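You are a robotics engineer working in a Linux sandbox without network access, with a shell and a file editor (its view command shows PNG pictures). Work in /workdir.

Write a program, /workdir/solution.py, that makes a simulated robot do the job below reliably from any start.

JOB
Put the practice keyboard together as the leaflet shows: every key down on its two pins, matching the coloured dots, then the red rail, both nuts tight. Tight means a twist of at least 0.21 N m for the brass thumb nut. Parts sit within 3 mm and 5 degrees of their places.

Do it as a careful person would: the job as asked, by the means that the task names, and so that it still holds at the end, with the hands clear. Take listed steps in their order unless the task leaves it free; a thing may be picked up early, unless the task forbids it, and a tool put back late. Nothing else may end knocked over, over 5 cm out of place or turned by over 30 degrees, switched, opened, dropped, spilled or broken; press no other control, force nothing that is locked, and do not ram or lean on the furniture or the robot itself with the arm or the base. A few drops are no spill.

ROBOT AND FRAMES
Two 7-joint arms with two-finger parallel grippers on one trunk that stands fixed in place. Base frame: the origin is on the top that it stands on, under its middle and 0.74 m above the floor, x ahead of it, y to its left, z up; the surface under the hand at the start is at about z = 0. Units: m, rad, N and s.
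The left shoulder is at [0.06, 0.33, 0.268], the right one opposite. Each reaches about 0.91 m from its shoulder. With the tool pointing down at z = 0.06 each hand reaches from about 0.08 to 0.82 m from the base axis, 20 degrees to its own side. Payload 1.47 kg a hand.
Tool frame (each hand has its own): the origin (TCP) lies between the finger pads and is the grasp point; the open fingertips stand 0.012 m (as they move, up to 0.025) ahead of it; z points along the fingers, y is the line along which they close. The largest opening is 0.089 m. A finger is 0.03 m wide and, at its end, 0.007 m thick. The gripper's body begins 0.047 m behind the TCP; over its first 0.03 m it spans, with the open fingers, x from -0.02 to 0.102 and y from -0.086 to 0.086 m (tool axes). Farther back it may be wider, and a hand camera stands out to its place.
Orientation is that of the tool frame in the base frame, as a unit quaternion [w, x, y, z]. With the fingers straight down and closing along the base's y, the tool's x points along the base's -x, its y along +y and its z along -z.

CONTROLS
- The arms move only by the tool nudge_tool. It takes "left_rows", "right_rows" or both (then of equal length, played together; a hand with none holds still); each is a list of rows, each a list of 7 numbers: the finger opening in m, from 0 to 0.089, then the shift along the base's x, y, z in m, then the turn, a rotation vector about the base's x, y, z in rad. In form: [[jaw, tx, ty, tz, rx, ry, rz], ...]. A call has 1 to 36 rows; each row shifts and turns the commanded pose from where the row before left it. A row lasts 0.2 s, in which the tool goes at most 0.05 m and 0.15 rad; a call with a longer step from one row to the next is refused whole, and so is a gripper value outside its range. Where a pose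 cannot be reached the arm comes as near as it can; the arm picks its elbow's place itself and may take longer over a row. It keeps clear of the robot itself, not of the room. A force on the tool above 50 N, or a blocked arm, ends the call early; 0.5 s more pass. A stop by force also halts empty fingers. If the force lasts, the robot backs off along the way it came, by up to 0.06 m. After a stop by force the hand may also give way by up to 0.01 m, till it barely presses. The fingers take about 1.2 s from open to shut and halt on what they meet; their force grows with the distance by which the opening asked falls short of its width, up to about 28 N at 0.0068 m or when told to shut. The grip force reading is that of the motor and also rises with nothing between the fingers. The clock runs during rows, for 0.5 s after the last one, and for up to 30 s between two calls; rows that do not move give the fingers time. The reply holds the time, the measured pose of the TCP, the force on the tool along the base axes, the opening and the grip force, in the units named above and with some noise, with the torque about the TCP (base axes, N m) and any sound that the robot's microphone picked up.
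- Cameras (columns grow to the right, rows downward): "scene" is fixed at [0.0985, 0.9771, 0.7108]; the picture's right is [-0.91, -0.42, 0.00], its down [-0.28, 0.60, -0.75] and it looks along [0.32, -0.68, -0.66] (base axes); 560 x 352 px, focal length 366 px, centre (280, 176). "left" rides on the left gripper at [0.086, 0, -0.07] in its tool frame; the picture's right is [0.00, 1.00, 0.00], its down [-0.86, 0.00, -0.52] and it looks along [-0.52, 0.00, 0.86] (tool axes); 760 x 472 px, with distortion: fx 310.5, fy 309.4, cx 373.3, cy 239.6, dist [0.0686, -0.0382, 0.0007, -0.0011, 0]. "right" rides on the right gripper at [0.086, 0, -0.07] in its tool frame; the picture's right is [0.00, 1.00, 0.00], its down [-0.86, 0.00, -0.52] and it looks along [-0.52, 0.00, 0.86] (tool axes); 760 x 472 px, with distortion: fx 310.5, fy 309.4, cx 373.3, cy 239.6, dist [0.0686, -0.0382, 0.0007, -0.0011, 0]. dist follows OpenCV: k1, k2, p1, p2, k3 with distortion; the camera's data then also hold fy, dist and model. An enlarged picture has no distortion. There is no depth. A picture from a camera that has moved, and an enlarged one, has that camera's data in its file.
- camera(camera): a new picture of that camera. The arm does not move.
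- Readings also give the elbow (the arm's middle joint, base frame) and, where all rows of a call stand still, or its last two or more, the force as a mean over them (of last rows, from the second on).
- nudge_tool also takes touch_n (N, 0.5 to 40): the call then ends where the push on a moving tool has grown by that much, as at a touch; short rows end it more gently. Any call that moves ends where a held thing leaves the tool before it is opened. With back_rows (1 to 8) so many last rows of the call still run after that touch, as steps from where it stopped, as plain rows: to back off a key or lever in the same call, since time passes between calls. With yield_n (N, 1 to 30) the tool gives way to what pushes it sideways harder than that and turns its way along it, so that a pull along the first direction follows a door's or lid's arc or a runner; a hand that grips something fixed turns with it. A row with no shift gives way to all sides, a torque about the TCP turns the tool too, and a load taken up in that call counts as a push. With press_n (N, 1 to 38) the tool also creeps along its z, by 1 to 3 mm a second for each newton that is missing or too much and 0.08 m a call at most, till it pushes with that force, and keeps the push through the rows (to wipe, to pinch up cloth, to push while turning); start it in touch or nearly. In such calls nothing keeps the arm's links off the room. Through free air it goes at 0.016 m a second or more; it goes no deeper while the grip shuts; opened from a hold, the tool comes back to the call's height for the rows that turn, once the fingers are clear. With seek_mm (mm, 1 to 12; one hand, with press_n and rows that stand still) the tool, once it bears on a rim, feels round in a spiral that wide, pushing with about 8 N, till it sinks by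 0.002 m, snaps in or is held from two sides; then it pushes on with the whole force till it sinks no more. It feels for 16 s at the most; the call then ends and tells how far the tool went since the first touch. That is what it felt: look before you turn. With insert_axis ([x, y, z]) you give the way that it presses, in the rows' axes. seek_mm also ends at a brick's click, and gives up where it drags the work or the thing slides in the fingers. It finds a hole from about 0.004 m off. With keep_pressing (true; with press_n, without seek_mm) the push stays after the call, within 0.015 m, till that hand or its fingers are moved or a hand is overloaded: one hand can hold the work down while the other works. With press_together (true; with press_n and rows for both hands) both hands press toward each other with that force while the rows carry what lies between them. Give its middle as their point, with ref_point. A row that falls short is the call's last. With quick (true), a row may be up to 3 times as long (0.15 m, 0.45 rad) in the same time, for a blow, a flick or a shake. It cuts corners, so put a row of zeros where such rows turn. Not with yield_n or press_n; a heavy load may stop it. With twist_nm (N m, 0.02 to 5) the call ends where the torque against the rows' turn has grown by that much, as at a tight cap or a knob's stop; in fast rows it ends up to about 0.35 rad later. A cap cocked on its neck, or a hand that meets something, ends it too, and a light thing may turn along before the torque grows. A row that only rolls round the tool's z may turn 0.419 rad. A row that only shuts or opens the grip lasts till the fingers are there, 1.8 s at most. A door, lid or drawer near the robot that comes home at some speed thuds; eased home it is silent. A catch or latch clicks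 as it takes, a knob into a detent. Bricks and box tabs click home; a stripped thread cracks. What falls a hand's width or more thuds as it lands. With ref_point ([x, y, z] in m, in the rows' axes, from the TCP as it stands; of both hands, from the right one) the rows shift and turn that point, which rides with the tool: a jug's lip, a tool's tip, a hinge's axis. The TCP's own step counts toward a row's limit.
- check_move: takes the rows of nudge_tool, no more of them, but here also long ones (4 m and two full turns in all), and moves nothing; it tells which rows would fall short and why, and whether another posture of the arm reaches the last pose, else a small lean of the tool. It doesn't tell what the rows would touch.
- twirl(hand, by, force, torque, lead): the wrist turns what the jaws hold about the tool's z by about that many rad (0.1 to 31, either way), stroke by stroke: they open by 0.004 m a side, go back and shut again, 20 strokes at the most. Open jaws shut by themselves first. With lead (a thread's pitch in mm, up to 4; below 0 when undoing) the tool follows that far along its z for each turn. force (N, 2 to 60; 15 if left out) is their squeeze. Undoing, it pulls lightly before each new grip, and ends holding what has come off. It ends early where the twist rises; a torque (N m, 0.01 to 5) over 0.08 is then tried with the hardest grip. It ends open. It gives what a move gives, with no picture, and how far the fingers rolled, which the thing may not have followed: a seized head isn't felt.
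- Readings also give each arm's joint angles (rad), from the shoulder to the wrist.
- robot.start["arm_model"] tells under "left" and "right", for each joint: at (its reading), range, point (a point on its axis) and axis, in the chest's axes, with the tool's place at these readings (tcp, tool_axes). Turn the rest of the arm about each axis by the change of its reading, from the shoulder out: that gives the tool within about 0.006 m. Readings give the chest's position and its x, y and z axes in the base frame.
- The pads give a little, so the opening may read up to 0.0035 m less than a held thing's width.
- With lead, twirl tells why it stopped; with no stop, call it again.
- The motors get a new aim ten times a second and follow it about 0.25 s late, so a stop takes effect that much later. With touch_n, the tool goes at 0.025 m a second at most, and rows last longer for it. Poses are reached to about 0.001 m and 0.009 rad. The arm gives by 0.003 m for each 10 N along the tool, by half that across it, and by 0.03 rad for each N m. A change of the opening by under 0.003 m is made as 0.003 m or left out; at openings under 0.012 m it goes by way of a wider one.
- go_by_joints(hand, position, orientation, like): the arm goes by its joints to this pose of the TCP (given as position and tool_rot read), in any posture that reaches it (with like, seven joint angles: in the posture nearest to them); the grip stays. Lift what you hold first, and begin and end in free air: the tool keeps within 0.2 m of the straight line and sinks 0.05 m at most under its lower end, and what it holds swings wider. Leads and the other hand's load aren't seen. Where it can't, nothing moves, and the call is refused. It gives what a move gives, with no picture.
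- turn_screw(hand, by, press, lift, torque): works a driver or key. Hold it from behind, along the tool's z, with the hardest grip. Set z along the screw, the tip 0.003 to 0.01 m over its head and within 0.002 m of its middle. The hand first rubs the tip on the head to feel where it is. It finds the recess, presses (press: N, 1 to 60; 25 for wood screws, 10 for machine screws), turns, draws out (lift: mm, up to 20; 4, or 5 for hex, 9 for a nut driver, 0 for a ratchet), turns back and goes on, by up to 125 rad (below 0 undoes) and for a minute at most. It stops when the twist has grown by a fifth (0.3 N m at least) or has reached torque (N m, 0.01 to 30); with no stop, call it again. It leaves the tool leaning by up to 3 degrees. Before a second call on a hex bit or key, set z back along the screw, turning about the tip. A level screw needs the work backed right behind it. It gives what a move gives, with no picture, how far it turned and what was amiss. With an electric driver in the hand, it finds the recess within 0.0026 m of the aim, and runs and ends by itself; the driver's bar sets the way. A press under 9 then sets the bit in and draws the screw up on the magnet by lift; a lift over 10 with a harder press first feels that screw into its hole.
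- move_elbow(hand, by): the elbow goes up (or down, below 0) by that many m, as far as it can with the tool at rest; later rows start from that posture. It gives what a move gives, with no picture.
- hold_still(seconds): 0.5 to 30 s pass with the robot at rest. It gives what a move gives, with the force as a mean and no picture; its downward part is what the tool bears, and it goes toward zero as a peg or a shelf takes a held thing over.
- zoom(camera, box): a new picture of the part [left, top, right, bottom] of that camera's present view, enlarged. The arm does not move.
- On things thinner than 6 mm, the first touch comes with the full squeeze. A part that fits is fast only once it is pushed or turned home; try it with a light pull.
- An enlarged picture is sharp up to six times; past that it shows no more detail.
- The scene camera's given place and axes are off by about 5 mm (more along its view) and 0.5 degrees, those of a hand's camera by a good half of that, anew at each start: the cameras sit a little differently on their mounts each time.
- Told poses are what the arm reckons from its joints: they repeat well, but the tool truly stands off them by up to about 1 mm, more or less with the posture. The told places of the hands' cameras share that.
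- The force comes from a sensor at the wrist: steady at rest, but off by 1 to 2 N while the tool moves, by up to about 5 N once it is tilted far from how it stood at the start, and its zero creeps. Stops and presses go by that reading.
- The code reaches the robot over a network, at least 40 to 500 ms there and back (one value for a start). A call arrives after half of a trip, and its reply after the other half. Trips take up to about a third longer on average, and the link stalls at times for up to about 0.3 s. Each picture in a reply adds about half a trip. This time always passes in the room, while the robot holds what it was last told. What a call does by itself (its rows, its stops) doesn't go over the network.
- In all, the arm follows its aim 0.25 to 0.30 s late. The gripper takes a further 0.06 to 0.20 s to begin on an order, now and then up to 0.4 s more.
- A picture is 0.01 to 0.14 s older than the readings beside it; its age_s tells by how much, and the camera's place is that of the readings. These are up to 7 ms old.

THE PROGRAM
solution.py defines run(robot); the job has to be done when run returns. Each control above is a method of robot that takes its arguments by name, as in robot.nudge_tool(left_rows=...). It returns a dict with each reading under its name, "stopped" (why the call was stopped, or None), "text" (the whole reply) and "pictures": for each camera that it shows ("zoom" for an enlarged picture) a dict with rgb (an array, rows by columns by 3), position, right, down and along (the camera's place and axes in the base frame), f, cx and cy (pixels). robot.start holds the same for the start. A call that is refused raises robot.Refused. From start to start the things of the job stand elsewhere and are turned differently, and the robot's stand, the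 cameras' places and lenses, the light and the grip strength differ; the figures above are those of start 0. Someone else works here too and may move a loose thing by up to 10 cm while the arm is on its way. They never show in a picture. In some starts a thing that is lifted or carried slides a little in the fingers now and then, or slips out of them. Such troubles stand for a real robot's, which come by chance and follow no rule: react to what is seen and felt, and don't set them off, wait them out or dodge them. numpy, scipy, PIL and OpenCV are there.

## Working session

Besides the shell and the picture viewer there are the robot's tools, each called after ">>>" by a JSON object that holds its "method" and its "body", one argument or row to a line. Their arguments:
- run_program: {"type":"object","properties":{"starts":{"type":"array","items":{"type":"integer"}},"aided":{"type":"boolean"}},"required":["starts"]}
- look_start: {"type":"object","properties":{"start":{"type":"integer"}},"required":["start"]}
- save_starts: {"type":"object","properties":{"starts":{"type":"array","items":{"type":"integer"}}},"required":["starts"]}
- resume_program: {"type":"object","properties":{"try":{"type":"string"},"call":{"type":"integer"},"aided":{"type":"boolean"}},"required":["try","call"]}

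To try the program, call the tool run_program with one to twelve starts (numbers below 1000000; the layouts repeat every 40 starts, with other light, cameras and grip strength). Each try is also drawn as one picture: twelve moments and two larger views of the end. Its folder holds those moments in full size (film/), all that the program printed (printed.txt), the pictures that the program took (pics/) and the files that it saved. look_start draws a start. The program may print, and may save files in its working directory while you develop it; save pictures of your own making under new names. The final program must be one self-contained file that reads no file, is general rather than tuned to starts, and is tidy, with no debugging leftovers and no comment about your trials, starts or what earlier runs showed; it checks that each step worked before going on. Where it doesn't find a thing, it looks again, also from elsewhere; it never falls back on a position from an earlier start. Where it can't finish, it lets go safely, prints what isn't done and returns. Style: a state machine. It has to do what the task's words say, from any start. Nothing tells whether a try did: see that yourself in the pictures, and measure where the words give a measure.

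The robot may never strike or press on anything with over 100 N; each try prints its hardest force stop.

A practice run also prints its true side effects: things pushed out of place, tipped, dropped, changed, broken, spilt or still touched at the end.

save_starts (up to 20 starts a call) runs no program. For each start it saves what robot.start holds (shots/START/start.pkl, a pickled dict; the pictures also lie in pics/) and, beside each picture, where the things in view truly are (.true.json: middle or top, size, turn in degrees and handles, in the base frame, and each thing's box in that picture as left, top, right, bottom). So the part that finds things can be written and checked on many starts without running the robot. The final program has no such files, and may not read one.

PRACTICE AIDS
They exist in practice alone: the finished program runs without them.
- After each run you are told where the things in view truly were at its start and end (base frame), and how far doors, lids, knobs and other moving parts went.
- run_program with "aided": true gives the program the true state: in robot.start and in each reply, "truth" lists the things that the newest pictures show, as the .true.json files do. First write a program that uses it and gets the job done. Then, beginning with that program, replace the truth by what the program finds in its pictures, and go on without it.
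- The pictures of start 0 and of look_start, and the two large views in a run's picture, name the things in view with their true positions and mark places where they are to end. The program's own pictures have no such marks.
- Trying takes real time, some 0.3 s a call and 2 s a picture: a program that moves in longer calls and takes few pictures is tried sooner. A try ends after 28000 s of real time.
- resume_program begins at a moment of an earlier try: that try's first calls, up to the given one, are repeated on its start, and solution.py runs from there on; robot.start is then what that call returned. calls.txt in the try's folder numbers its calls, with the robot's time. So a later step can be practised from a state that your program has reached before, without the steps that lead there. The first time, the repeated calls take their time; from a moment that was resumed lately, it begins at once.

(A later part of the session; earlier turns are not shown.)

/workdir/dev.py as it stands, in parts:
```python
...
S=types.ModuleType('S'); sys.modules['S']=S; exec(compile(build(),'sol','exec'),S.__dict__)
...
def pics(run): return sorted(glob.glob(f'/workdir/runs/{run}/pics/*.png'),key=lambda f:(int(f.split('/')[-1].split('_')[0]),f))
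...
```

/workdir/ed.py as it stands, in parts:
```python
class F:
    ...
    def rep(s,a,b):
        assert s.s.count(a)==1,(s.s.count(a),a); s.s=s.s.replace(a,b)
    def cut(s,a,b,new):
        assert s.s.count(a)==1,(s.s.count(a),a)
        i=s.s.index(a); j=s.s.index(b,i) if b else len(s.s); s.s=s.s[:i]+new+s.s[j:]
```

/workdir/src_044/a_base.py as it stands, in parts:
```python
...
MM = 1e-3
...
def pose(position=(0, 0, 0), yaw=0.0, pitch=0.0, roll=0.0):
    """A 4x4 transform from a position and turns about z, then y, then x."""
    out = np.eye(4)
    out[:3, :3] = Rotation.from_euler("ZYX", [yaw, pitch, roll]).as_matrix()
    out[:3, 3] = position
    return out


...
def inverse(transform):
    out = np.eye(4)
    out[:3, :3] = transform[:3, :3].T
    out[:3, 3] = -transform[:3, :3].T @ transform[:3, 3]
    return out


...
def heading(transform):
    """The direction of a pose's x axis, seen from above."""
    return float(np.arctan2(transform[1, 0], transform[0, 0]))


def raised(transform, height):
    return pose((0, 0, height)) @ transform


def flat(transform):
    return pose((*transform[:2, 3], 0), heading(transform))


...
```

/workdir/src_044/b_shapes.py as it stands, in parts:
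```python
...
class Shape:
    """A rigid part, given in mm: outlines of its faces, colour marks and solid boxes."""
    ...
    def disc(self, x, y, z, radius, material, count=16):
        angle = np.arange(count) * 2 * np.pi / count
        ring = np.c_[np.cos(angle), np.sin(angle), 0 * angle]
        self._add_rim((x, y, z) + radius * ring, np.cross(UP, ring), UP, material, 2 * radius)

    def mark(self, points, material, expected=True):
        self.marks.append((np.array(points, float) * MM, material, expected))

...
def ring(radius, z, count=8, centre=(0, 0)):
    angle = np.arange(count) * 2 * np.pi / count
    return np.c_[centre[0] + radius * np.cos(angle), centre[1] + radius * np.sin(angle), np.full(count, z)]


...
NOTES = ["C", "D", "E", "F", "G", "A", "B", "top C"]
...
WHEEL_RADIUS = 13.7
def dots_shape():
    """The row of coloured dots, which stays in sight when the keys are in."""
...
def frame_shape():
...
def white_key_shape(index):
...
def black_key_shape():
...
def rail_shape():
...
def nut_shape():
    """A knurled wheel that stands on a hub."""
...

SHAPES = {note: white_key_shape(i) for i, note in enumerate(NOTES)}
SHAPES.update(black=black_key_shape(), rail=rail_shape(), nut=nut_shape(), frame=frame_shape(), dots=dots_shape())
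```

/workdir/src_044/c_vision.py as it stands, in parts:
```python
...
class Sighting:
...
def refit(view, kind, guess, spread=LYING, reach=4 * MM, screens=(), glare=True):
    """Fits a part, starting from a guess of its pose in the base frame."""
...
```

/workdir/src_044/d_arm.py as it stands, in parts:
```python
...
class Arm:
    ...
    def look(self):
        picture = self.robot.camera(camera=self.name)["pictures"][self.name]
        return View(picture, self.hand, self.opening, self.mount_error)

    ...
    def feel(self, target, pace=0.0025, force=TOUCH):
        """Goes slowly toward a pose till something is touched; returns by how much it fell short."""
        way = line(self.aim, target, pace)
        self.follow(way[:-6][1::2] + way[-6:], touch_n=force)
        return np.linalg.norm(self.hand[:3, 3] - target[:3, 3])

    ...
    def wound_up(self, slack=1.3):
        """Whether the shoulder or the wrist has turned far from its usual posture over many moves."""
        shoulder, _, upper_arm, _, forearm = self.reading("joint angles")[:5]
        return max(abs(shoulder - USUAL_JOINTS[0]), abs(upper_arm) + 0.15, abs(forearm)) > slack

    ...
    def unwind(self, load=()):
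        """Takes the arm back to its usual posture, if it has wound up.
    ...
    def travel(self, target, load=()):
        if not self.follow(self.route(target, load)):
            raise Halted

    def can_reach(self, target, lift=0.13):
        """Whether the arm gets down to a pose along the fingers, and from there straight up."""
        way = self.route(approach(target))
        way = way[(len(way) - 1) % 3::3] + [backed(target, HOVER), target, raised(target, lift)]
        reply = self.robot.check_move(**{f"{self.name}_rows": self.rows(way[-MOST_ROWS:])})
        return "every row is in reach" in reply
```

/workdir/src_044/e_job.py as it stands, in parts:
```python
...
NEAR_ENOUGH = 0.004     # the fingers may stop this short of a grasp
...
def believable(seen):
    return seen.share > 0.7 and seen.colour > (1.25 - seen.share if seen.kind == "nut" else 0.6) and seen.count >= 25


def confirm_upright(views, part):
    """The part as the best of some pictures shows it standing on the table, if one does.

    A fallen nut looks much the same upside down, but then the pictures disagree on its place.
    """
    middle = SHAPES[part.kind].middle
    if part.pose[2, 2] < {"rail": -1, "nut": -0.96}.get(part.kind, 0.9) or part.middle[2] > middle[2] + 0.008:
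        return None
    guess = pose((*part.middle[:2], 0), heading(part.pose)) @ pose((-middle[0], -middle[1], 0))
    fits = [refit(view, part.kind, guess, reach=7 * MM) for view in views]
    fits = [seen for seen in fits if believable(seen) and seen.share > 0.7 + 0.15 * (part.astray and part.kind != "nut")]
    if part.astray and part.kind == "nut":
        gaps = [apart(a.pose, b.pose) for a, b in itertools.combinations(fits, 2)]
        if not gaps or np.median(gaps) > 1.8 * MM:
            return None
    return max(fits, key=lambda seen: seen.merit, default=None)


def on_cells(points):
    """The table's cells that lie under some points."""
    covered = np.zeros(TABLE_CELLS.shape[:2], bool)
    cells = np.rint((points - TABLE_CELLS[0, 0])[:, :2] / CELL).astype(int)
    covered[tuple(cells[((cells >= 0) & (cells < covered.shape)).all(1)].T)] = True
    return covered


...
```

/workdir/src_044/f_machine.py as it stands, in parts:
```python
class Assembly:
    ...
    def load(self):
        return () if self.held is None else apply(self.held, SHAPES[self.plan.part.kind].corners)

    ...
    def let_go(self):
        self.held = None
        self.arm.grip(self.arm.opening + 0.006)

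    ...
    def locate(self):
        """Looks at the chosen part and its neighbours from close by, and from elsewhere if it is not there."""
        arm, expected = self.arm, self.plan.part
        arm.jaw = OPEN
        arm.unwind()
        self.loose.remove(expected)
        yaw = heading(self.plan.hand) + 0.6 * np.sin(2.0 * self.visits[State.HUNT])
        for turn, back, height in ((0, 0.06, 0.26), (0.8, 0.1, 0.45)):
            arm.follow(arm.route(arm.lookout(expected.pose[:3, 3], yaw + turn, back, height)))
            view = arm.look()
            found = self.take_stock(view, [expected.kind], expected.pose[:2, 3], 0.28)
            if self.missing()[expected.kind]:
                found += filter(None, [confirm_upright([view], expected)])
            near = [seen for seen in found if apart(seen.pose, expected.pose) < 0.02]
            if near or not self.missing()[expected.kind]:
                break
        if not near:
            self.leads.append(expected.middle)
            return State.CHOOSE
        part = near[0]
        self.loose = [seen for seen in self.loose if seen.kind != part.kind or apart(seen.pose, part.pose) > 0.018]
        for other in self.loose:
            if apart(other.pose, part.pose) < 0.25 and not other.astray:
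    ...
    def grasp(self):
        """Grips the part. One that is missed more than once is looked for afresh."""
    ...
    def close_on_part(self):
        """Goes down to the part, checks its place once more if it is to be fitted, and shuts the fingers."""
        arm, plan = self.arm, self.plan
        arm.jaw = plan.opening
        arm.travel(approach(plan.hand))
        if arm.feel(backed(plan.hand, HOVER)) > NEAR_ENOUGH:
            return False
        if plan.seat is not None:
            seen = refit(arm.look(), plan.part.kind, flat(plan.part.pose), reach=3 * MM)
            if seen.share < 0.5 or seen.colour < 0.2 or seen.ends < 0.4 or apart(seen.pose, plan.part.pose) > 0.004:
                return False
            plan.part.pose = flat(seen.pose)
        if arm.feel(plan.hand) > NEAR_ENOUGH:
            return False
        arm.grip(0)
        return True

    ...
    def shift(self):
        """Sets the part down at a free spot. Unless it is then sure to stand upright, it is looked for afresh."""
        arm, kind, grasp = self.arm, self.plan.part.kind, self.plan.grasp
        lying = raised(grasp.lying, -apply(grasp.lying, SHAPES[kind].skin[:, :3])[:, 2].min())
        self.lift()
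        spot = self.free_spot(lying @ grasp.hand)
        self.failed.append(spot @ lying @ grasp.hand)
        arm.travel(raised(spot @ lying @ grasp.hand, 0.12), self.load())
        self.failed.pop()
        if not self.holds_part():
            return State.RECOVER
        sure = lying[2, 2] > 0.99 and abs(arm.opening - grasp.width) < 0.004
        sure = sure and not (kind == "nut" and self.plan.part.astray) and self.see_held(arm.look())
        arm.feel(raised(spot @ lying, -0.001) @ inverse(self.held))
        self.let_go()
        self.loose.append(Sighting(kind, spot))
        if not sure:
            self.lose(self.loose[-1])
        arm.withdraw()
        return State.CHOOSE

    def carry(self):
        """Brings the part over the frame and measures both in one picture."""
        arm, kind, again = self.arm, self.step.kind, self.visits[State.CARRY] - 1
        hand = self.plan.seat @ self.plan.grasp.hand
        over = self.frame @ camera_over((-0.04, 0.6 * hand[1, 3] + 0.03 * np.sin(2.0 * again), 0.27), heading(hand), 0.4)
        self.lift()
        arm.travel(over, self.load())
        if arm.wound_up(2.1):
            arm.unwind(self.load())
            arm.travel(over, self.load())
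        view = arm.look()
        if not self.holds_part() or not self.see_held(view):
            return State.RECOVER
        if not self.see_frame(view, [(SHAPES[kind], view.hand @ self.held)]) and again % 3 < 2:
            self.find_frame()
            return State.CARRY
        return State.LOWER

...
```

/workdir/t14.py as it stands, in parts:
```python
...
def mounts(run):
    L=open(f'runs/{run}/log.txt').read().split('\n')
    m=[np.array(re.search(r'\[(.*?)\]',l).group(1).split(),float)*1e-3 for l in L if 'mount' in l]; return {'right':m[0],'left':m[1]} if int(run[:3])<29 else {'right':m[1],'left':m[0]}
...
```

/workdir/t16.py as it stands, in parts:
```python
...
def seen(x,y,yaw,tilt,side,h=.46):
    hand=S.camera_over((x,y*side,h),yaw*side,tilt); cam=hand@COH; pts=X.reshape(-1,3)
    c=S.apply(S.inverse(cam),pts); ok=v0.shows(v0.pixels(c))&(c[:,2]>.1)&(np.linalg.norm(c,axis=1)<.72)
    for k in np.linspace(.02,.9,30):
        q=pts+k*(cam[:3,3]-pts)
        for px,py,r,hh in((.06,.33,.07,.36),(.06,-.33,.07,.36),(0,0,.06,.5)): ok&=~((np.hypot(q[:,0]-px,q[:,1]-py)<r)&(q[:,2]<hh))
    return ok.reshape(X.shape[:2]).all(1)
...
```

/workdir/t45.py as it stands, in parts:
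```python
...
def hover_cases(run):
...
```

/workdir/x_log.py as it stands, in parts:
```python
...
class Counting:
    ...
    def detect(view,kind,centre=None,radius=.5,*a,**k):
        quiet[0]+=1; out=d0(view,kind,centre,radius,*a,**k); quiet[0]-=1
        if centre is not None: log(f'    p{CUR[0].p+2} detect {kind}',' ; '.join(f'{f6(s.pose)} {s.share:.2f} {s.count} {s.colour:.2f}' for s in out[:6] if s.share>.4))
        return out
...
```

```bash
cd /workdir && cat > e1.py <<'E'
from ed import F
with F('src/b_shapes.py') as f:
    f.rep('''SHAPES = {note: white_key_shape(i) for i, note in enumerate(NOTES)}
SHAPES.update(black=black_key_shape(), rail=rail_shape(), nut=nut_shape(), frame=frame_shape(), dots=dots_shape())
''','''def upturned_shape():
    """What shows of a nut that lies with its hub up."""
    shape = Shape()
    shape.disc(0, 0, 10, WHEEL_RADIUS, "brass", 24)
    shape.disc(0, 0, 16, 7.7, "brass", 24)
    shape.disc(0, 0, 16, 3.6, "any", 8)
    shape.mark(ring(6, 16), "brass")
    shape.boxes = [MM * np.array([(-x, -y, 10), (x, y, 16)]) for x, y in ((7.4, 2.2), (5.4, 5.4), (2.2, 7.4))]
    return shape


SHAPES = {note: white_key_shape(i) for i, note in enumerate(NOTES)}
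SHAPES.update(black=black_key_shape(), rail=rail_shape(), nut=nut_shape(), upturned=upturned_shape(),
              frame=frame_shape(), dots=dots_shape())
''')
with F('src/e_job.py') as f:
    f.cut('def confirm_upright(views, part):','def on_cells(points):','''def upturned_nut(views, guess):
    """The nut near a pose on the table, if most of some pictures show that it lies with its hub up."""
    fits = [refit(view, "upturned", guess, reach=7 * MM) for view in views]
    fits = [refit(view, "upturned", flat(seen.pose), reach=3 * MM) for view, seen in zip(views, fits) if seen.count > 30]
    if not fits or np.median([seen.share for seen in fits]) < 0.65:
        return None
    x, y = np.median([seen.pose[:2, 3] for seen in fits], axis=0)
    return Sighting("nut", pose((x, y, 0.016), 0, np.pi), astray=True)


def confirm_standing(views, part):
    """The part as some pictures show it standing on the table, if they do. A nut may stand either way up."""
    middle, nut = SHAPES[part.kind].middle, part.kind == "nut"
    if (part.pose[2, 2] < 0.9 and part.kind not in ("rail", "nut")) or part.middle[2] > middle[2] + 0.008:
        return None
    guess = pose((*part.middle[:2], 0), heading(part.pose)) @ pose((-middle[0], -middle[1], 0))
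    if nut and (upturned := upturned_nut(views, guess)):
        return upturned
    fits = [refit(view, part.kind, guess, reach=7 * MM) for view in views]
    fits = [seen for seen in fits if believable(seen) and seen.share > (0.85 if part.astray else 0.7) - 0.07 * nut]
    return max(fits, key=lambda seen: seen.merit) if len(fits) > (part.astray and nut) else None


''')
with F('src/f_machine.py') as f:
    s=open('src/f_machine.py').read()
E
cat ed.py; python3 e1.py; sed -i 's/confirm_upright/confirm_standing/g' src/f_machine.py; grep -n 'upturned_nut' -B3 -A3 src/e_job.py | head -5; sed -n '/^def upturned_nut/,/^def key_release/p' src/e_job.py
```

```text
class F:
    def __init__(s,p): s.p='/workdir/'+p; s.s=open(s.p).read()
    def __enter__(s): return s
    def __exit__(s,t,*a):
        if t is None: open(s.p,'w').write(s.s)
    def rep(s,a,b):
        assert s.s.count(a)==1,(s.s.count(a),a); s.s=s.s.replace(a,b)
    def cut(s,a,b,new):
        assert s.s.count(a)==1,(s.s.count(a),a)
        i=s.s.index(a); j=s.s.index(b,i) if b else len(s.s); s.s=s.s[:i]+new+s.s[j:]
165-    return seen.share > 0.7 and seen.colour > (1.25 - seen.share if seen.kind == "nut" else 0.6) and seen.count >= 25
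166-
167-
168:def upturned_nut(views, guess):
169-    """The nut near a pose on the table, if most of some pictures show that it lies with its hub up."""
def upturned_nut(views, guess):
    """The nut near a pose on the table, if most of some pictures show that it lies with its hub up."""
    fits = [refit(view, "upturned", guess, reach=7 * MM) for view in views]
    fits = [refit(view, "upturned", flat(seen.pose), reach=3 * MM) for view, seen in zip(views, fits) if seen.count > 30]
    if not fits or np.median([seen.share for seen in fits]) < 0.65:
        return None
    x, y = np.median([seen.pose[:2, 3] for seen in fits], axis=0)
    return Sighting("nut", pose((x, y, 0.016), 0, np.pi), astray=True)


def confirm_standing(views, part):
    """The part as some pictures show it standing on the table, if they do. A nut may stand either way up."""
    middle, nut = SHAPES[part.kind].middle, part.kind == "nut"
    if (part.pose[2, 2] < 0.9 and part.kind not in ("rail", "nut")) or part.middle[2] > middle[2] + 0.008:
        return None
    guess = pose((*part.middle[:2], 0), heading(part.pose)) @ pose((-middle[0], -middle[1], 0))
    if nut and (upturned := upturned_nut(views, guess)):
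        return upturned
    fits = [refit(view, part.kind, guess, reach=7 * MM) for view in views]
    fits = [seen for seen in fits if believable(seen) and seen.share > (0.85 if part.astray else 0.7) - 0.07 * nut]
    return max(fits, key=lambda seen: seen.merit) if len(fits) > (part.astray and nut) else None


def on_cells(points):
    """The table's cells that lie under some points."""
    covered = np.zeros(TABLE_CELLS.shape[:2], bool)
    cells = np.rint((points - TABLE_CELLS[0, 0])[:, :2] / CELL).astype(int)
    covered[tuple(cells[((cells >= 0) & (cells < covered.shape)).all(1)].T)] = True
    return covered


def key_release(step, held):
```

```bash
cd /workdir && grep -v '~ check' runs/044_start77/log.txt | sed -n '372,470p' | cut -c1-200
```

```text
    p112 search rail [-0.2 -0.4 -0.2 | 0 -2 0] sh 0.92 e 1.00 n 61 col 0.47
    p113 search rail [0.1 0.3 -0.2 | 0 1 0] sh 0.87 e 0.60 n 62 col 0.48
    F [-0.2 -0.3  0.1] [ 0.04 -0.05  0.01] w 0.022 held [-1.8 -0.1 -0.7 | 0 -8 0] short 0.3 RELEASE
release call 409 t 773.4 red rail left elbow z 0.5228 [ 1.5  0.4 -0.9  2.1  0.5  0.8  1.8]
inspect call 411 t 776.4 red rail left elbow z 0.5341 [ 1.6  0.4 -1.1  2.1  0.4  0.9  1.9]
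      ! 414 nudge_tool  ['left hand out of reach, approached as far as the arm can: row 13 (row 13: joint 1 at its end (1 is at the shoulder); short by 0.022 m and 0.07 rad)'] [ 0.36 -0.04  0.17]
      ~ miss left [-18.5 7.9 -8.2 | -12 -59 34] [-0.7 -0.8  0.2]
recover call 414 t 788.7 red rail left elbow z 0.4161 [ 3.1 -1.  -1.6  1.7 -1.   1.8 -3. ]
      ! 418 nudge_tool  ['left hand out of reach, approached as far as the arm can: row 2 (row 2: joint 1, 7 at its end (1 is at the shoulder); short by 0.035 m and 0.0 rad)'] [ 0.36 -0.04  0.24]
      ~ miss left [9.9 -0.1 -33.0 | -1 -7 2] [-0.2 -0.2  0.2]
      ! 419 nudge_tool  ['left hand out of reach, approached as far as the arm can: row 1 (row 1: joint 1, 7 at its end (1 is at the shoulder); short by 0.012 m and 0.0 rad)'] [ 0.36 -0.03  0.26]
      ~ miss left [0.8 -0.6 -12.3 | -2 -12 8] [ 0.  -0.1  0. ]
      ~ joints [ 0.5 -0.6 -0.1  2.2 -0.1  1.6  1.9]
inspect call 422 t 805.5 red rail left elbow z 0.5361 [ 0.5 -0.6 -0.1  2.2 -0.1  1.6  1.9]
    p114 search dots [-0.0 0.3 -0.0 | -0 0 2] sh 0.89 e 0.88 n 120 col 0.94
    p114 fit frame [0.0 0.0 0.0 | -0 0 0] sh 0.86 e 0.88 n 124 col 0.94
    p114 fit rail [-1.0 -0.1 0.7 | 1 3 -0] sh 0.93 e 0.70 n 89 col 0.67
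    off [0.96 0.15] 0.3 1.0 CHOOSE
choose call 425 t 815.3 red rail left elbow z 0.4939 [ 0.3  0.6  0.9  1.5 -0.4  1.6 -3.1]
    plan nut left cost 0.55 open 0.0394 w 0.0274 along 0.000 roll 0 q 0 left 0  [ 133. -178.   30.] [-0. -0. -0.] 
locate call 426 t 815.3 thumb nut 1 left elbow z 0.4939 [ 0.3  0.6  0.9  1.5 -0.4  1.6 -3.1]
    p115 detect nut [132.8 -178.2 -0.0 | 0 -0 0] 1.00 44 0.61
    plan nut left cost 0.55 open 0.0394 w 0.0274 along 0.000 roll 0 q 0 left 0  [ 133. -178.   30.] [ 0. -0.  0.] 
grasp call 429 t 825.9 thumb nut 1 left elbow z 0.555 [ 0.6  0.1  0.7  2.1 -0.   1.   1.8]
    p116 fit nut [-1.3 -0.7 -0.0 | 0 -0 0] sh 0.95 e 0.95 n 44 col 0.93
    F [ 0.  -0.1  0.3] [-0.03 -0.02  0.01] w 0.0267 held [0.0 0.0 0.0 | 0 0 0]  CARRY
carry call 434 t 844.7 thumb nut 1 left elbow z 0.476 [ 0.6  0.7  0.9  2.  -0.7  0.8 -1.2]
    p117 search nut [1.4 -0.6 0.4 | -0 7 0] sh 0.91 e 0.85 n 32 col 0.97
    p117 search dots [0.3 -0.3 0.2 | -0 0 -0] sh 0.94 e 1.00 n 84 col 0.65
    p117 fit frame [0.1 -0.0 0.1 | -0 0 -0] sh 0.93 e 1.00 n 85 col 0.65
    F [-0.1 -0.3 -0.7] [ 0.01 -0.04  0.02] w 0.0267 held [1.4 -0.6 0.4 | -0 7 0]  LOWER
lower call 437 t 851.1 thumb nut 1 left elbow z 0.553 [ 0.  -0.4  0.4  2.7  0.7  0.8 -1.6]
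    p118 search nut [0.6 0.2 0.1 | -0 2 0] sh 1.00 e 1.00 n 32 col 0.97
      ! 440 nudge_tool stopped in row 11 (left hand): the force on the tool changed by as much as was asked [] [0.47 0.1  0.11]
      ~ stir [0.9 0.3 -1.0 | 1 -7 1] [ 0.6  2.1 -0.9]
      ~ stir [0.8 -0.3 -3.7 | 2 -9 1] [-2.2  4.4  3.8]
    p119 search nut [0.1 0.2 -0.1 | -0 9 0] sh 1.00 e 1.00 n 32 col 0.97
    F [-2.2  4.4  3.8] [0.03 0.   0.  ] w 0.0267 held [2.1 -0.2 0.4 | -0 19 0] short -0.4 TIGHTEN
tighten call 443 t 863.4 thumb nut 1 left elbow z 0.5451 [-0.1  0.2  0.6  2.2 -0.2  0.8 -0.9]
      ~ miss left [2.6 -2.2 -1.0 | -3 -7 -7] [ 5.6 -4.6 -0.1]
      ~ miss left [2.6 -2.2 -1.0 | -3 -7 -7] [-0.3 -0.5  0.3]
      ~ miss left [2.4 2.3 1.1 | 2 4 11] [-0.2 -0.2  0. ]
recover call 449 t 878.7 thumb nut 1 left elbow z 0.547 [-0.1  0.2  0.6  2.2 -0.1  0.8 -0.8]
tighten call 452 t 882.5 thumb nut 1 left elbow z 0.5581 [-0.1  0.1  0.6  2.2 -0.   0.9 -0.9]
      ! 526 nudge_tool stopped in row 16 (left hand): the torque grew by the amount asked [] [0.47 0.1  0.1 ]
      ! 530 nudge_tool stopped in row 5 (left hand): the torque grew by the amount asked [] [0.47 0.1  0.1 ]
    F [-0.1 -0.6  0. ] [-0.04 -0.09  0.  ] w 0.0267 held   RELEASE
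    pushes 7 4 3 5 1 2 2 3 4 4 4 3 3 2 2 3 0 2 1 1
release call 530 t 1102.6 thumb nut 1 left elbow z 0.5461 [-0.   0.2  0.5  2.2 -0.2  0.7 -1.1]
inspect call 532 t 1105.5 thumb nut 1 left elbow z 0.5538 [-0.   0.1  0.6  2.2 -0.1  0.9 -1.1]
    p120 search dots [-0.4 0.7 0.1 | 0 0 4] sh 0.89 e 0.81 n 102 col 0.66
    p120 fit frame [0.0 0.1 0.0 | -0 0 0] sh 0.85 e 0.81 n 107 col 0.66
    p120 fit nut [0.4 -0.2 -2.1 | 0 -3 0] sh 0.93 e 0.90 n 44 col 0.92
    off [0.41 0.16] -2.2 -2.1 CHOOSE
choose call 534 t 1107.0 thumb nut 1 left elbow z 0.5549 [ 0.1 -0.4  0.5  2.6  0.8  0.8 -1.6]
    plan nut left cost 1.56 open 0.0394 w 0.0274 along 0.000 roll 0 q 0 left 0  [144. 225.  30.] [135. -15.   0.] SHIFT
locate call 535 t 1107.0 thumb nut 2 left elbow z 0.5549 [ 0.1 -0.4  0.5  2.6  0.8  0.8 -1.6]
    p121 detect nut [141.7 225.5 -0.0 | -0 -0 0] 0.55 44 0.44
    plan nut left cost 1.50 open 0.0394 w 0.0274 along 0.000 roll 0 q 0 left 0  [141. 226.  31.] [135. -15.   0.] SHIFT
grasp call 538 t 1110.9 thumb nut 2 left elbow z 0.504 [-0.1 -0.8  0.8  2.5  0.4  1.4 -0.4]
    F [-0.5 -0.6  0.3] [ 0.06 -0.1  -0.03] w 0.0276 held [-0.0 0.0 -0.0 | 0 0 0]  SHIFT
shift call 542 t 1124.5 thumb nut 2 left elbow z 0.505 [ 1.4 -0.8 -0.9  3.2 -0.7  1.   0.5]
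    p122 search nut [-0.6 -0.3 -0.4 | -0 -10 -0] sh 0.97 e 0.94 n 35 col 0.61
    F [ 0.  -0.2 -0.1] [ 0.01 -0.02  0.01] w 0.034 held   CHOOSE
choose call 549 t 1140.3 thumb nut 2 left elbow z 0.469 [ 1.7  0.7 -0.7  1.8  0.2  0.7 -2.1]
      ~ joints [ 0.4 -0.9 -0.8  2.  -0.6  1.8 -2.2]
    plan nut right cost 0.50 open 0.0394 w 0.0274 along 0.000 roll 0 q 0 left 0  [ 390. -180.   30.] [-87.   0.   0.] 
locate call 554 t 1157.8 thumb nut 2 right elbow z 0.486 [ 0.4 -0.9 -0.8  2.  -0.6  1.8 -2.2]
    p123 detect nut [391.6 -179.3 0.0 | -0 0 -0] 1.00 44 0.92
    plan nut right cost 0.50 open 0.0394 w 0.0274 along 0.000 roll 0 q 0 left 0  [ 392. -179.   30.] [-90.  -0.  -0.] 
grasp call 556 t 1161.1 thumb nut 2 right elbow z 0.5529 [ 0.9 -0.4 -0.6  2.6  0.1  0.8 -1.4]
    p124 fit nut [-0.1 0.0 -0.0 | 0 0 0] sh 0.95 e 0.90 n 44 col 0.95
    F [-0.2  0.3  0.3] [-0.03 -0.06  0.02] w 0.0267 held [0.0 0.0 0.0 | 0 0 0]  CARRY
carry call 561 t 1176.6 thumb nut 2 right elbow z 0.5561 [ 0.9  0.1 -0.4  2.6  0.1  0.4 -1.2]
    p125 search nut [1.2 -0.5 0.1 | 0 1 -0] sh 0.97 e 1.00 n 33 col 0.96
    p125 search dots [0.1 -0.9 0.1 | -0 0 -5] sh 0.96 e 0.95 n 91 col 0.66
    p125 fit frame [0.0 -0.1 0.1 | -0 0 -1] sh 0.95 e 1.00 n 93 col 0.66
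    F [ 0.   0.  -0.6] [ 0.   -0.03  0.01] w 0.0267 held [1.2 -0.5 0.1 | 0 1 -0]  LOWER
lower call 564 t 1179.6 thumb nut 2 right elbow z 0.5469 [ 1.  -0.5 -0.6  2.7  0.2  0.7 -1.2]
    p126 search nut [-0.3 -0.3 0.1 | 0 -1 -0] sh 1.00 e 1.00 n 32 col 0.97
    p127 search nut [-0.2 0.2 -0.3 | 0 5 -0] sh 1.00 e 1.00 n 33 col 0.97
    F [1.4 2.5 0.6] [-0.03 -0.04  0.01] w 0.0265 held [0.7 -0.6 -0.1 | 0 6 -0] short 1.1 TIGHTEN
tighten call 568 t 1185.5 thumb nut 2 right elbow z 0.5451 [ 1.   0.2 -0.6  2.2  0.2  0.8 -1.2]
      ! 644 nudge_tool stopped in row 9 (right hand): the torque grew by the amount asked [] [ 0.48 -0.11  0.1 ]
      ! 648 nudge_tool stopped in row 4 (right hand): the torque grew by the amount asked [] [ 0.48 -0.11  0.1 ]
    F [-0.3 -0.9  0.2] [-0.07 -0.01  0.07] w 0.0267 held   RELEASE
    pushes 3 2 3 3 3 3 3 1 0 1 2 1 0 0 1 3 0 2 1 1
release call 648 t 1410.0 thumb nut 2 right elbow z 0.5449 [ 0.7  0.2 -0.3  2.2  0.1  0.7 -2.8]
inspect call 650 t 1412.8 thumb nut 2 right elbow z 0.5529 [ 0.7  0.1 -0.3  2.2  0.   0.9 -2.8]
    p128 search dots [-0.2 -0.1 0.1 | -0 0 0] sh 0.93 e 0.92 n 104 col 0.94
    p128 fit frame [0.0 -0.0 0.1 | -0 0 -0] sh 0.90 e 0.92 n 108 col 0.94
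    p128 fit nut [0.3 0.1 -0.9 | 0 -2 0] sh 0.89 e 0.85 n 44 col 0.97
    off [0.27 0.1 ] -1.0 -0.9 CHOOSE
choose call 652 t 1416.3 thumb nut 2 right elbow z 0.5569 [ 0.7 -0.4 -0.2  2.7  0.4  0.7 -1.3]
finish call 652 t 1416.3 thumb nut 2 right elbow z 0.5569 [ 0.7 -0.4 -0.2  2.7  0.4  0.7 -1.3]
      ~ joints [ 0.4 -0.9 -0.8  2.  -0.6  1.8 -2.2]
```

```bash
cd /workdir && cat > e1.py <<'E'
from ed import F
with F('src/f_machine.py') as f:
    f.rep('''            seen = refit(arm.look(), plan.part.kind, flat(plan.part.pose), reach=3 * MM)
            if seen.share''','''            view = arm.look()
            if plan.part.kind == "nut" and upturned_nut([view], flat(plan.part.pose)):
                plan.part.astray = True
                return False
            seen = refit(view, plan.part.kind, flat(plan.part.pose), reach=3 * MM)
            if seen.share''')
E
python3 e1.py; python3 dev.py x_log.py; cat > t48.py <<'E'
from t46 import *
side=[('029_start0',44,51,(356,-229),'S'),('029_start0',60,67,(357,-220),'S'),('029_start1',147,154,(312,-141),'S'),('030_start2',133,140,(298,-16),'S'),('030_start26',124,131,(42,162),'S'),('030_start26',158,165,(353,-125),'S'),('034_start50',134,141,(424,106),'S'),('036_start56',147,154,(403,-80),'S')]
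def say(s): return '-' if s is None else ('D' if s.astray else 'U')+str((s.middle[:2]*1e3).round(0))
for run,a,b,xy,t in cases+side:
    M=mounts(run);P=pics(run); views=[V(P[p],M) for p in range(a,b+1)]
    part=S.Sighting('nut',S.pose((xy[0]*MM+.002,xy[1]*MM-.002,0.003)),astray=True)
    print(run,a,t,say(S.confirm_standing(views[:4],part)),say(S.confirm_standing(views,part)),''.join('D' if S.upturned_nut([v],S.flat(part.pose)) else '.' for v in views))
n=0
for d in sorted(glob.glob('runs/03[46]_*')+glob.glob('runs/044_*')):
    run=d[5:]
    try: M=mounts(run)
    except Exception: continue
    P=pics(run)
    for p,xy in hover_cases(run):
        n+=1
        for q in(p,p-1):
            if S.upturned_nut([V(P[q],M)],S.pose((*xy,0))): print('hover',run,p,q)
print(n)
E
python3 t48.py
```

```text
030_start2 125 D D[259. 133.] D[259. 133.] DDDDDDDD
030_start26 150 D D[ 313. -141.] D[ 313. -141.] DDDDDDDD
034_start50 126 D D[430. 144.] D[430. 144.] DDDDDDDD
034_start60 113 D D[  86. -162.] D[  87. -162.] DDDDDDDD
036_start56 131 D D[288. -59.] D[289. -59.] D.DDDDDD
036_start56 139 D D[296. -73.] D[296. -73.] DDDDDDDD
036_start68 147 D D[ 96. 261.] D[ 96. 261.] DD.DDDDD
036_start68 189 ? D[ 96. 261.] D[ 96. 261.] .DDDDDDD
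044_start79 122 D D[224. 195.] D[224. 195.] DDDDD
029_start0 36 U U[ 360. -222.] U[ 360. -222.] ........
029_start0 52 U U[ 361. -220.] U[ 361. -219.] ........
029_start1 30 U U[ 59. 176.] U[ 59. 176.] ........
029_start1 139 U? U[ 303. -140.] U[ 303. -140.] ........
030_start2 141 U U[ 481. -190.] U[ 481. -190.] ....
030_start26 132 U U[ 337. -126.] U[ 337. -126.] ....
030_start26 166 U U[ 346. -129.] U[ 346. -129.] ....
034_start50 113 U U[120.  68.] U[120.  68.] ....
034_start50 142 U U[404. 109.] U[404. 109.] ....
034_start60 121 U U[385. -81.] U[385. -81.] ....
036_start56 155 U U[409. -72.] U[409. -72.] ....
029_start0 44 S - - ........
029_start0 60 S - - ........
029_start1 147 S - - ........
030_start2 133 S - - ........
030_start26 124 S - - ........
030_start26 158 S - - DD......
034_start50 134 S - - ........
036_start56 147 S - - ..D.....
hover 044_start72 135 134
hover 044_start79 127 127
hover 044_start79 127 126
64
```

```bash
cd /workdir && grep -v '~ check' runs/044_start75/log.txt | grep -v '^    p[0-9]* \(search\|fit\) \(dots\|frame\)' | awk '/white key G/{f=1} f' | sed -n 1,135p | cut -c1-150 | sed 's/elbow z.*//'
```

```text
locate call 170 t 342.6 white key G left 
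    p56 detect G [357.2 337.0 -0.0 | 0 -0 -19] 1.00 148 0.97
    plan G left cost 0.57 open 0.0192 w 0.0122 along 0.038 roll 0 q 0 left 0  [395. 336.  37.] [-1. -0.  0.] 
grasp call 172 t 345.5 white key G left 
    p57 fit G [-0.2 0.2 0.1 | 0 -1 -1] sh 1.00 e 1.00 n 90 col 0.68
      ! 176 nudge_tool stopped in row 12 (left hand): the force on the tool changed by as much as was asked [] [0.4  0.34 0.04]
    F [ 0.7 -0.2 -0.2] [0.03 0.11 0.  ] w 0.0196 held   CHOOSE
choose call 178 t 359.7 white key G left 
    plan G left cost 0.59 open 0.0192 w 0.0122 along 0.048 roll 0 q 0 left 0  [405. 336.  37.] [-1.  0.  0.] 
locate call 179 t 361.0 white key G left 
    p58 detect G 
    p59 detect G [301.8 322.3 -0.0 | 0 -0 -38] 1.00 148 0.97
choose call 183 t 366.7 white key G left 
    plan G left cost 1.13 open 0.0182 w 0.0122 along 0.038 roll -0.2 q 0 left 0  [340. 325.  37.] [ -2.  -0. -11.] 
locate call 184 t 366.7 white key G left 
    p60 detect G [301.7 323.1 0.0 | 0 -0 -37] 1.00 148 0.97
    plan G left cost 1.11 open 0.0182 w 0.0122 along 0.038 roll -0.2 q 0 left 0  [340. 326.  37.] [ -2.  -0. -11.] 
grasp call 187 t 370.9 white key G left 
    p61 fit G [-0.3 0.4 0.0 | -0 -1 -2] sh 0.92 e 1.00 n 90 col 0.68
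    F [0.  0.2 1.9] [0.06 0.02 0.  ] w 0.0129 held [0.0 0.0 0.0 | 0 0 0]  CARRY
carry call 192 t 385.3 white key G left 
      ! 193 nudge_tool stopped in row 4 (left hand): the held thing left the tool [] [0.34 0.33 0.17]
recover call 193 t 386.6 white key G left 
choose call 196 t 390.4 white key G left 
hunt call 196 t 390.4 white key G left 
    p65 anyhow G [297. 315.  12.] [-1. -0.  3.] 0.23 557
    missing {} astray []
choose call 204 t 400.8 white key G left 
    plan G left cost 1.58 open 0.0192 w 0.0122 along -0.077 roll 0 q 0 left 0  [232. 319.  37.] [180.   0.   0.] SHIFT
locate call 205 t 400.8 white key G left 
    p66 detect G [309.0 318.8 0.1 | -0 -0 -3] 0.91 148 0.97
    plan G left cost 1.58 open 0.0192 w 0.0122 along -0.077 roll 0 q 0 left 0  [232. 319.  37.] [180.   0.   0.] SHIFT
grasp call 208 t 412.2 white key G left 
    F [ 0.4 -0.2 -0.1] [0.03 0.08 0.  ] w 0.0119 held [0.0 0.0 0.0 | 0 0 0]  SHIFT
shift call 212 t 426.5 white key G left 
    p67 search G [-0.1 -0.9 -1.3 | 0 31 1] sh 0.79 e 0.79 n 61 col 0.80
      ! 217 nudge_tool  ['left hand out of reach, approached as far as the arm can: row 13 (row 13: joint 1 at its end (1 is at the shoulder); short b
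      ~ miss left [-5.5 0.8 62.5 | -0 -17 1] [ 0.3 -0.3 -1. ]
    F [0.4 0.  0. ] [ 0.    0.07 -0.01] w 0.0185 held   CHOOSE
choose call 219 t 438.7 white key G left 
    plan G left cost 0.62 open 0.0192 w 0.0122 along 0.038 roll 0 q 0 left 0  [ 378. -121.   37.] [-1.  0.  0.] 
locate call 220 t 439.8 white key G left 
      ~ joints [ 0.4 -0.6 -0.1  2.2 -0.   1.6  1.2]
    p68 detect G [333.8 -120.7 -0.0 | 0 -0 -0] 1.00 148 0.97
    plan G left cost 0.62 open 0.0192 w 0.0122 along 0.038 roll 0 q 0 left 0  [ 372. -121.   37.] [-0. -0.  0.] 
grasp call 225 t 453.2 white key G left 
    p69 fit G [-0.2 0.2 0.1 | 0 -1 -1] sh 0.97 e 0.75 n 90 col 0.68
    F [0.2 0.  0.1] [ 0.04 -0.02  0.01] w 0.0119 held [0.0 0.0 0.0 | 0 0 0]  CARRY
carry call 230 t 466.3 white key G left 
      ! 231 nudge_tool stopped in row 4 (left hand): the held thing left the tool [] [ 0.37 -0.12  0.17]
recover call 231 t 467.7 white key G left 
choose call 234 t 471.6 white key G left 
hunt call 234 t 471.6 white key G left 
      ~ joints [ 0.4 -0.9 -0.8  2.  -0.6  1.8 -2.2]
    p73 anyhow G [ 327. -126.   12.] [ 0. -0.  4.] 0.56 1393
    missing {} astray []
choose call 246 t 494.3 white key G right 
      ~ joints [ 0.4 -0.9 -0.8  2.  -0.6  1.8 -2.2]
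    plan G left cost 0.62 open 0.0192 w 0.0122 along 0.038 roll 0 q 0 left 0  [ 377. -122.   37.] [ 1. -0. -0.] 
locate call 250 t 510.4 white key G left 
    p74 detect G [338.0 -123.1 -0.0 | -0 -0 18] 0.99 148 0.97
    plan G left cost 0.62 open 0.0192 w 0.0122 along 0.038 roll 0 q 0 left 0  [ 376. -122.   37.] [ 1. -0. -0.] 
grasp call 252 t 517.9 white key G left 
    p75 fit G [-0.6 -0.1 0.1 | -0 -1 -2] sh 0.97 e 0.75 n 90 col 0.68
    F [0.6 0.  0.3] [ 0.    0.07 -0.01] w 0.0119 held [0.0 0.0 0.0 | 0 0 0]  CARRY
carry call 257 t 530.5 white key G left 
      ! 258 nudge_tool stopped in row 4 (left hand): the held thing left the tool [] [ 0.38 -0.12  0.17]
recover call 258 t 531.7 white key G left 
choose call 261 t 535.6 white key G left 
hunt call 261 t 535.6 white key G left 
      ~ joints [ 0.4 -0.9 -0.8  2.  -0.6  1.8 -2.2]
    p79 anyhow G [ 331. -133.   12.] [0. 0. 3.] 0.58 1436
    missing {} astray []
choose call 273 t 558.0 white key G right 
      ~ joints [ 0.4 -0.9 -0.8  2.  -0.6  1.8 -2.2]
    plan G left cost 0.63 open 0.0192 w 0.0122 along 0.038 roll 0 q 0 left 0  [ 381. -130.   37.] [ 0. -0. -0.] 
locate call 277 t 574.3 white key G left 
    p80 detect G [342.3 -129.9 -0.0 | -0 -0 9] 1.00 148 0.97
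    plan G left cost 0.63 open 0.0192 w 0.0122 along 0.038 roll 0 q 0 left 0  [ 380. -130.   37.] [ 0. -0. -0.] 
grasp call 279 t 581.7 white key G left 
    p81 fit G [-0.1 -0.1 0.1 | -0 -1 -1] sh 0.98 e 0.83 n 90 col 0.68
    F [0.4 0.  0.4] [-0.01  0.04 -0.02] w 0.0119 held [0.0 0.0 0.0 | 0 0 0]  CARRY
carry call 284 t 594.2 white key G left 
    p82 search G [0.1 -1.1 0.2 | 0 4 -1] sh 0.91 e 1.00 n 69 col 0.56
    F [ 0.3 -0.3 -0.2] [ 0.04  0.01 -0.02] w 0.0119 held [0.1 -1.1 0.2 | 0 4 -1]  LOWER
lower call 287 t 598.1 white key G left 
    p83 search G [-0.3 0.3 0.1 | -0 -1 1] sh 1.00 e 1.00 n 69 col 0.67
    p84 search G [0.2 -0.3 0.2 | 0 -1 1] sh 1.00 e 1.00 n 69 col 0.68
    F [ 0.6  0.4 -0.1] [-0.06  0.09  0.  ] w 0.0119 held [0.0 -1.2 0.5 | 0 2 1] short -0.1 RELEASE
release call 291 t 602.9 white key G left 
inspect call 293 t 606.1 white key G left 
    p85 fit G [1.2 -0.3 0.8 | 0 -11 1] sh 1.00 e 1.00 n 119 col 0.81
    off [1.21 0.39] -0.8 2.1 CHOOSE
choose call 296 t 610.2 white key G left 
    plan A left cost 0.67 open 0.0192 w 0.0122 along 0.038 roll 0 q 0 left 0  [507. -82.  37.] [-2.  0.  0.] 
locate call 297 t 610.2 white key A left 
      ~ joints [ 0.6 -0.6 -0.2  2.2 -0.1  1.6 -2.5]
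    p86 detect A [468.0 -81.3 -0.0 | 0 -0 -35] 1.00 148 0.97
    plan A left cost 0.67 open 0.0192 w 0.0122 along 0.038 roll 0 q 0 left 0  [506. -83.  37.] [-2. -0.  0.] 
grasp call 303 t 619.5 white key A left 
    p87 fit A [0.0 0.1 0.1 | -0 -1 -1] sh 1.00 e 1.00 n 90 col 0.68
    F [ 0.5 -0.4  0.4] [0.04 0.07 0.  ] w 0.0119 held [0.0 0.0 0.0 | 0 0 0]  CARRY
carry call 308 t 632.5 white key A left 
    p88 search A [-0.0 -1.4 -0.8 | 0 -25 0] sh 0.96 e 1.00 n 72 col 0.60
    F [ 0.1  0.3 -0.3] [-0.04 -0.02  0.01] w 0.0119 held [-0.0 -1.4 -0.8 | 0 -25 0]  LOWER
lower call 311 t 636.1 white key A left 
    p89 search A [-0.1 0.4 -0.8 | -0 -5 2] sh 1.00 e 1.00 n 69 col 0.68
      ! 314 nudge_tool stopped in row 4 (left hand): the force on the tool changed by as much as was asked [] [0.47 0.15 0.1 ]
    p90 search A [0.4 -0.2 -0.4 | 0 1 -1] sh 1.00 e 1.00 n 71 col 0.68
    F [ 0.1  0.1 -0.5] [-0.01  0.02 -0.01] w 0.0119 held [0.2 -1.2 -2.0 | -0 -29 1] short 21.7 CARRY
carry call 316 t 641.7 white key A left 
    p91 search A [0.8 0.1 -0.2 | 0 -2 -2] sh 0.97 e 1.00 n 68 col 0.57
    F [ 0.1 -0.2  0. ] [ 0.03 -0.04 -0.01] w 0.0119 held [1.0 -1.1 -2.2 | 0 -31 -1]  LOWER
lower call 319 t 644.3 white key A left 
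    p92 search A [-0.2 -0.4 -0.1 | 0 -13 2] sh 0.99 e 1.00 n 74 col 0.68
    p93 search A [-0.2 0.3 -0.3 | -0 7 -2] sh 1.00 e 1.00 n 74 col 0.68
    F [ 0.   0.3 -0.4] [-0.04  0.    0.  ] w 0.0119 held [0.6 -1.2 -2.6 | 0 -37 -1] short 0.8 RELEASE
release call 324 t 657.9 white key A left 
inspect call 326 t 661.0 white key A left 
    p94 fit A [0.9 -0.3 -0.0 | 0 -2 2] sh 0.99 e 1.00 n 119 col 0.81
    off [0.95 0.54] -0.3 0.2 CHOOSE
choose call 329 t 663.5 white key A left 
    plan B left cost 0.61 open 0.0192 w 0.0122 along 0.038 roll 0 q 0 left 0  [300. 604.  37.] [-2. -0. -0.] 
locate call 329 t 663.5 white key B left 
    p95 detect B [262.6 604.4 0.0 | 0 -0 -30] 1.00 145 0.97
    plan B left cost 0.61 open 0.0192 w 0.0122 along 0.038 roll 0 q 0 left 0  [301. 603.  37.] [-2. -0.  0.] 
grasp call 332 t 674.7 white key B left 
      ~ joints [ 0.4 -0.6 -0.1  2.2 -0.1  1.6  1.9]
    p96 fit B [-0.1 0.2 -0.0 | 0 -0 -0] sh 0.98 e 0.83 n 90 col 0.68
    F [0.2 0.  2.2] [-0.02  0.09 -0.01] w 0.0119 held [0.0 0.0 0.0 | 0 0 0]  CARRY
carry call 340 t 695.8 white key B left 
    p97 search B [0.4 -1.0 -0.1 | 0 5 2] sh 0.94 e 1.00 n 70 col 0.57
    F [-0.3  0.4 -0.5] [-0.05 -0.06  0.02] w 0.0119 held [0.4 -1.0 -0.1 | 0 5 2]  LOWER
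lower call 344 t 708.9 white key B left 
    p98 search B [-0.3 0.0 0.1 | -0 -2 -2] sh 0.99 e 1.00 n 69 col 0.68
```

```bash
cd /workdir && cat > e1.py <<'E'
from ed import F
with F('src/d_arm.py') as f:
    f.rep('''    def can_reach(self''','''    def bring(self, target, load):
        """Travels with a load, and does so again from the usual posture if the joints end near their stops."""
        self.travel(target, load)
        if self.wound_up(2.1):
            self.unwind(load)
            self.travel(target, load)

    def can_reach(self''')
with F('src/f_machine.py') as f:
    f.rep('''        arm.travel(over, self.load())
        if arm.wound_up(2.1):
            arm.unwind(self.load())
            arm.travel(over, self.load())
''','''        arm.bring(over, self.load())
''')
    f.rep('''        arm.travel(raised(spot @ lying @ grasp.hand, 0.12), self.load())
        self.failed.pop()
''','''        arm.bring(raised(spot @ lying @ grasp.hand, 0.12), self.load())
''')
    f.rep('''        arm.feel(raised(spot @ lying, -0.001) @ inverse(self.held))
        self.let_go()
''','''        if arm.feel(raised(spot @ lying, -0.001) @ inverse(self.held)) > NEAR_ENOUGH and not arm.reply["stopped"]:
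            raise Halted
        self.failed.pop()
        self.let_go()
''')
E
python3 e1.py; python3 dev.py x_log.py; python3 - <<'E'
from t46 import *
run='044_start72';M=mounts(run);P=pics(run)
print(hover_cases(run))
v=V(P[134],M)
for s in S.detect(v,'nut'): print(s.pose[:2,3],s.share,s.colour)
import cv2
cv2.imwrite('v/a.png',cv2.resize(cv2.imread(P[134]),None,fx=1.5,fy=1.5,interpolation=cv2.INTER_CUBIC))
E
grep -v '~ check' runs/044_start72/log.txt | grep -B3 -A6 'p134 ' | cut -c1-160
```

```text
[(129, (0.35000000000000003, -0.029)), (135, (0.061, 0.155))]
[0.06108952 0.15474424] 0.9545454545454546 0.9096322344886636
      ~ joints [ 0.4 -0.9 -0.8  2.  -0.6  1.8 -2.2]
    plan nut left cost 0.82 open 0.0394 w 0.0274 along 0.000 roll 0 q 0 left 0  [ 61. 155.  30.] [135.  -0.   0.] 
locate call 580 t 1133.6 thumb nut 2 left elbow z 0.486 [ 0.4 -0.9 -0.8  2.  -0.6  1.8 -2.2]
    p134 detect nut [61.1 154.7 -0.0 | -0 -0 0] 0.95 44 0.91
    plan nut left cost 0.72 open 0.0394 w 0.0274 along 0.000 roll 0 q 0 left 0  [ 61. 155.  30.] [-157.    0.    0.] 
grasp call 583 t 1138.1 thumb nut 2 left elbow z 0.552 [ 0.8 -0.5  0.3  2.5  0.2  1.3  0.2]
    p135 fit nut [-2.7 -1.4 -0.0 | 0 0 0] sh 1.00 e 1.00 n 44 col 0.90
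    F [-0.7  0.2  0.1] [ 0.04 -0.1   0.01] w 0.0279 held [0.0 0.0 0.0 | 0 0 0]  CARRY
carry call 588 t 1154.9 thumb nut 2 left elbow z 0.2969 [ 2.4 -1.5 -1.5  3.2 -1.5  1.5  2.8]
    p136 search nut [0.4 -1.6 0.5 | 0 19 -0] sh 0.94 e 0.89 n 34 col 0.98
```

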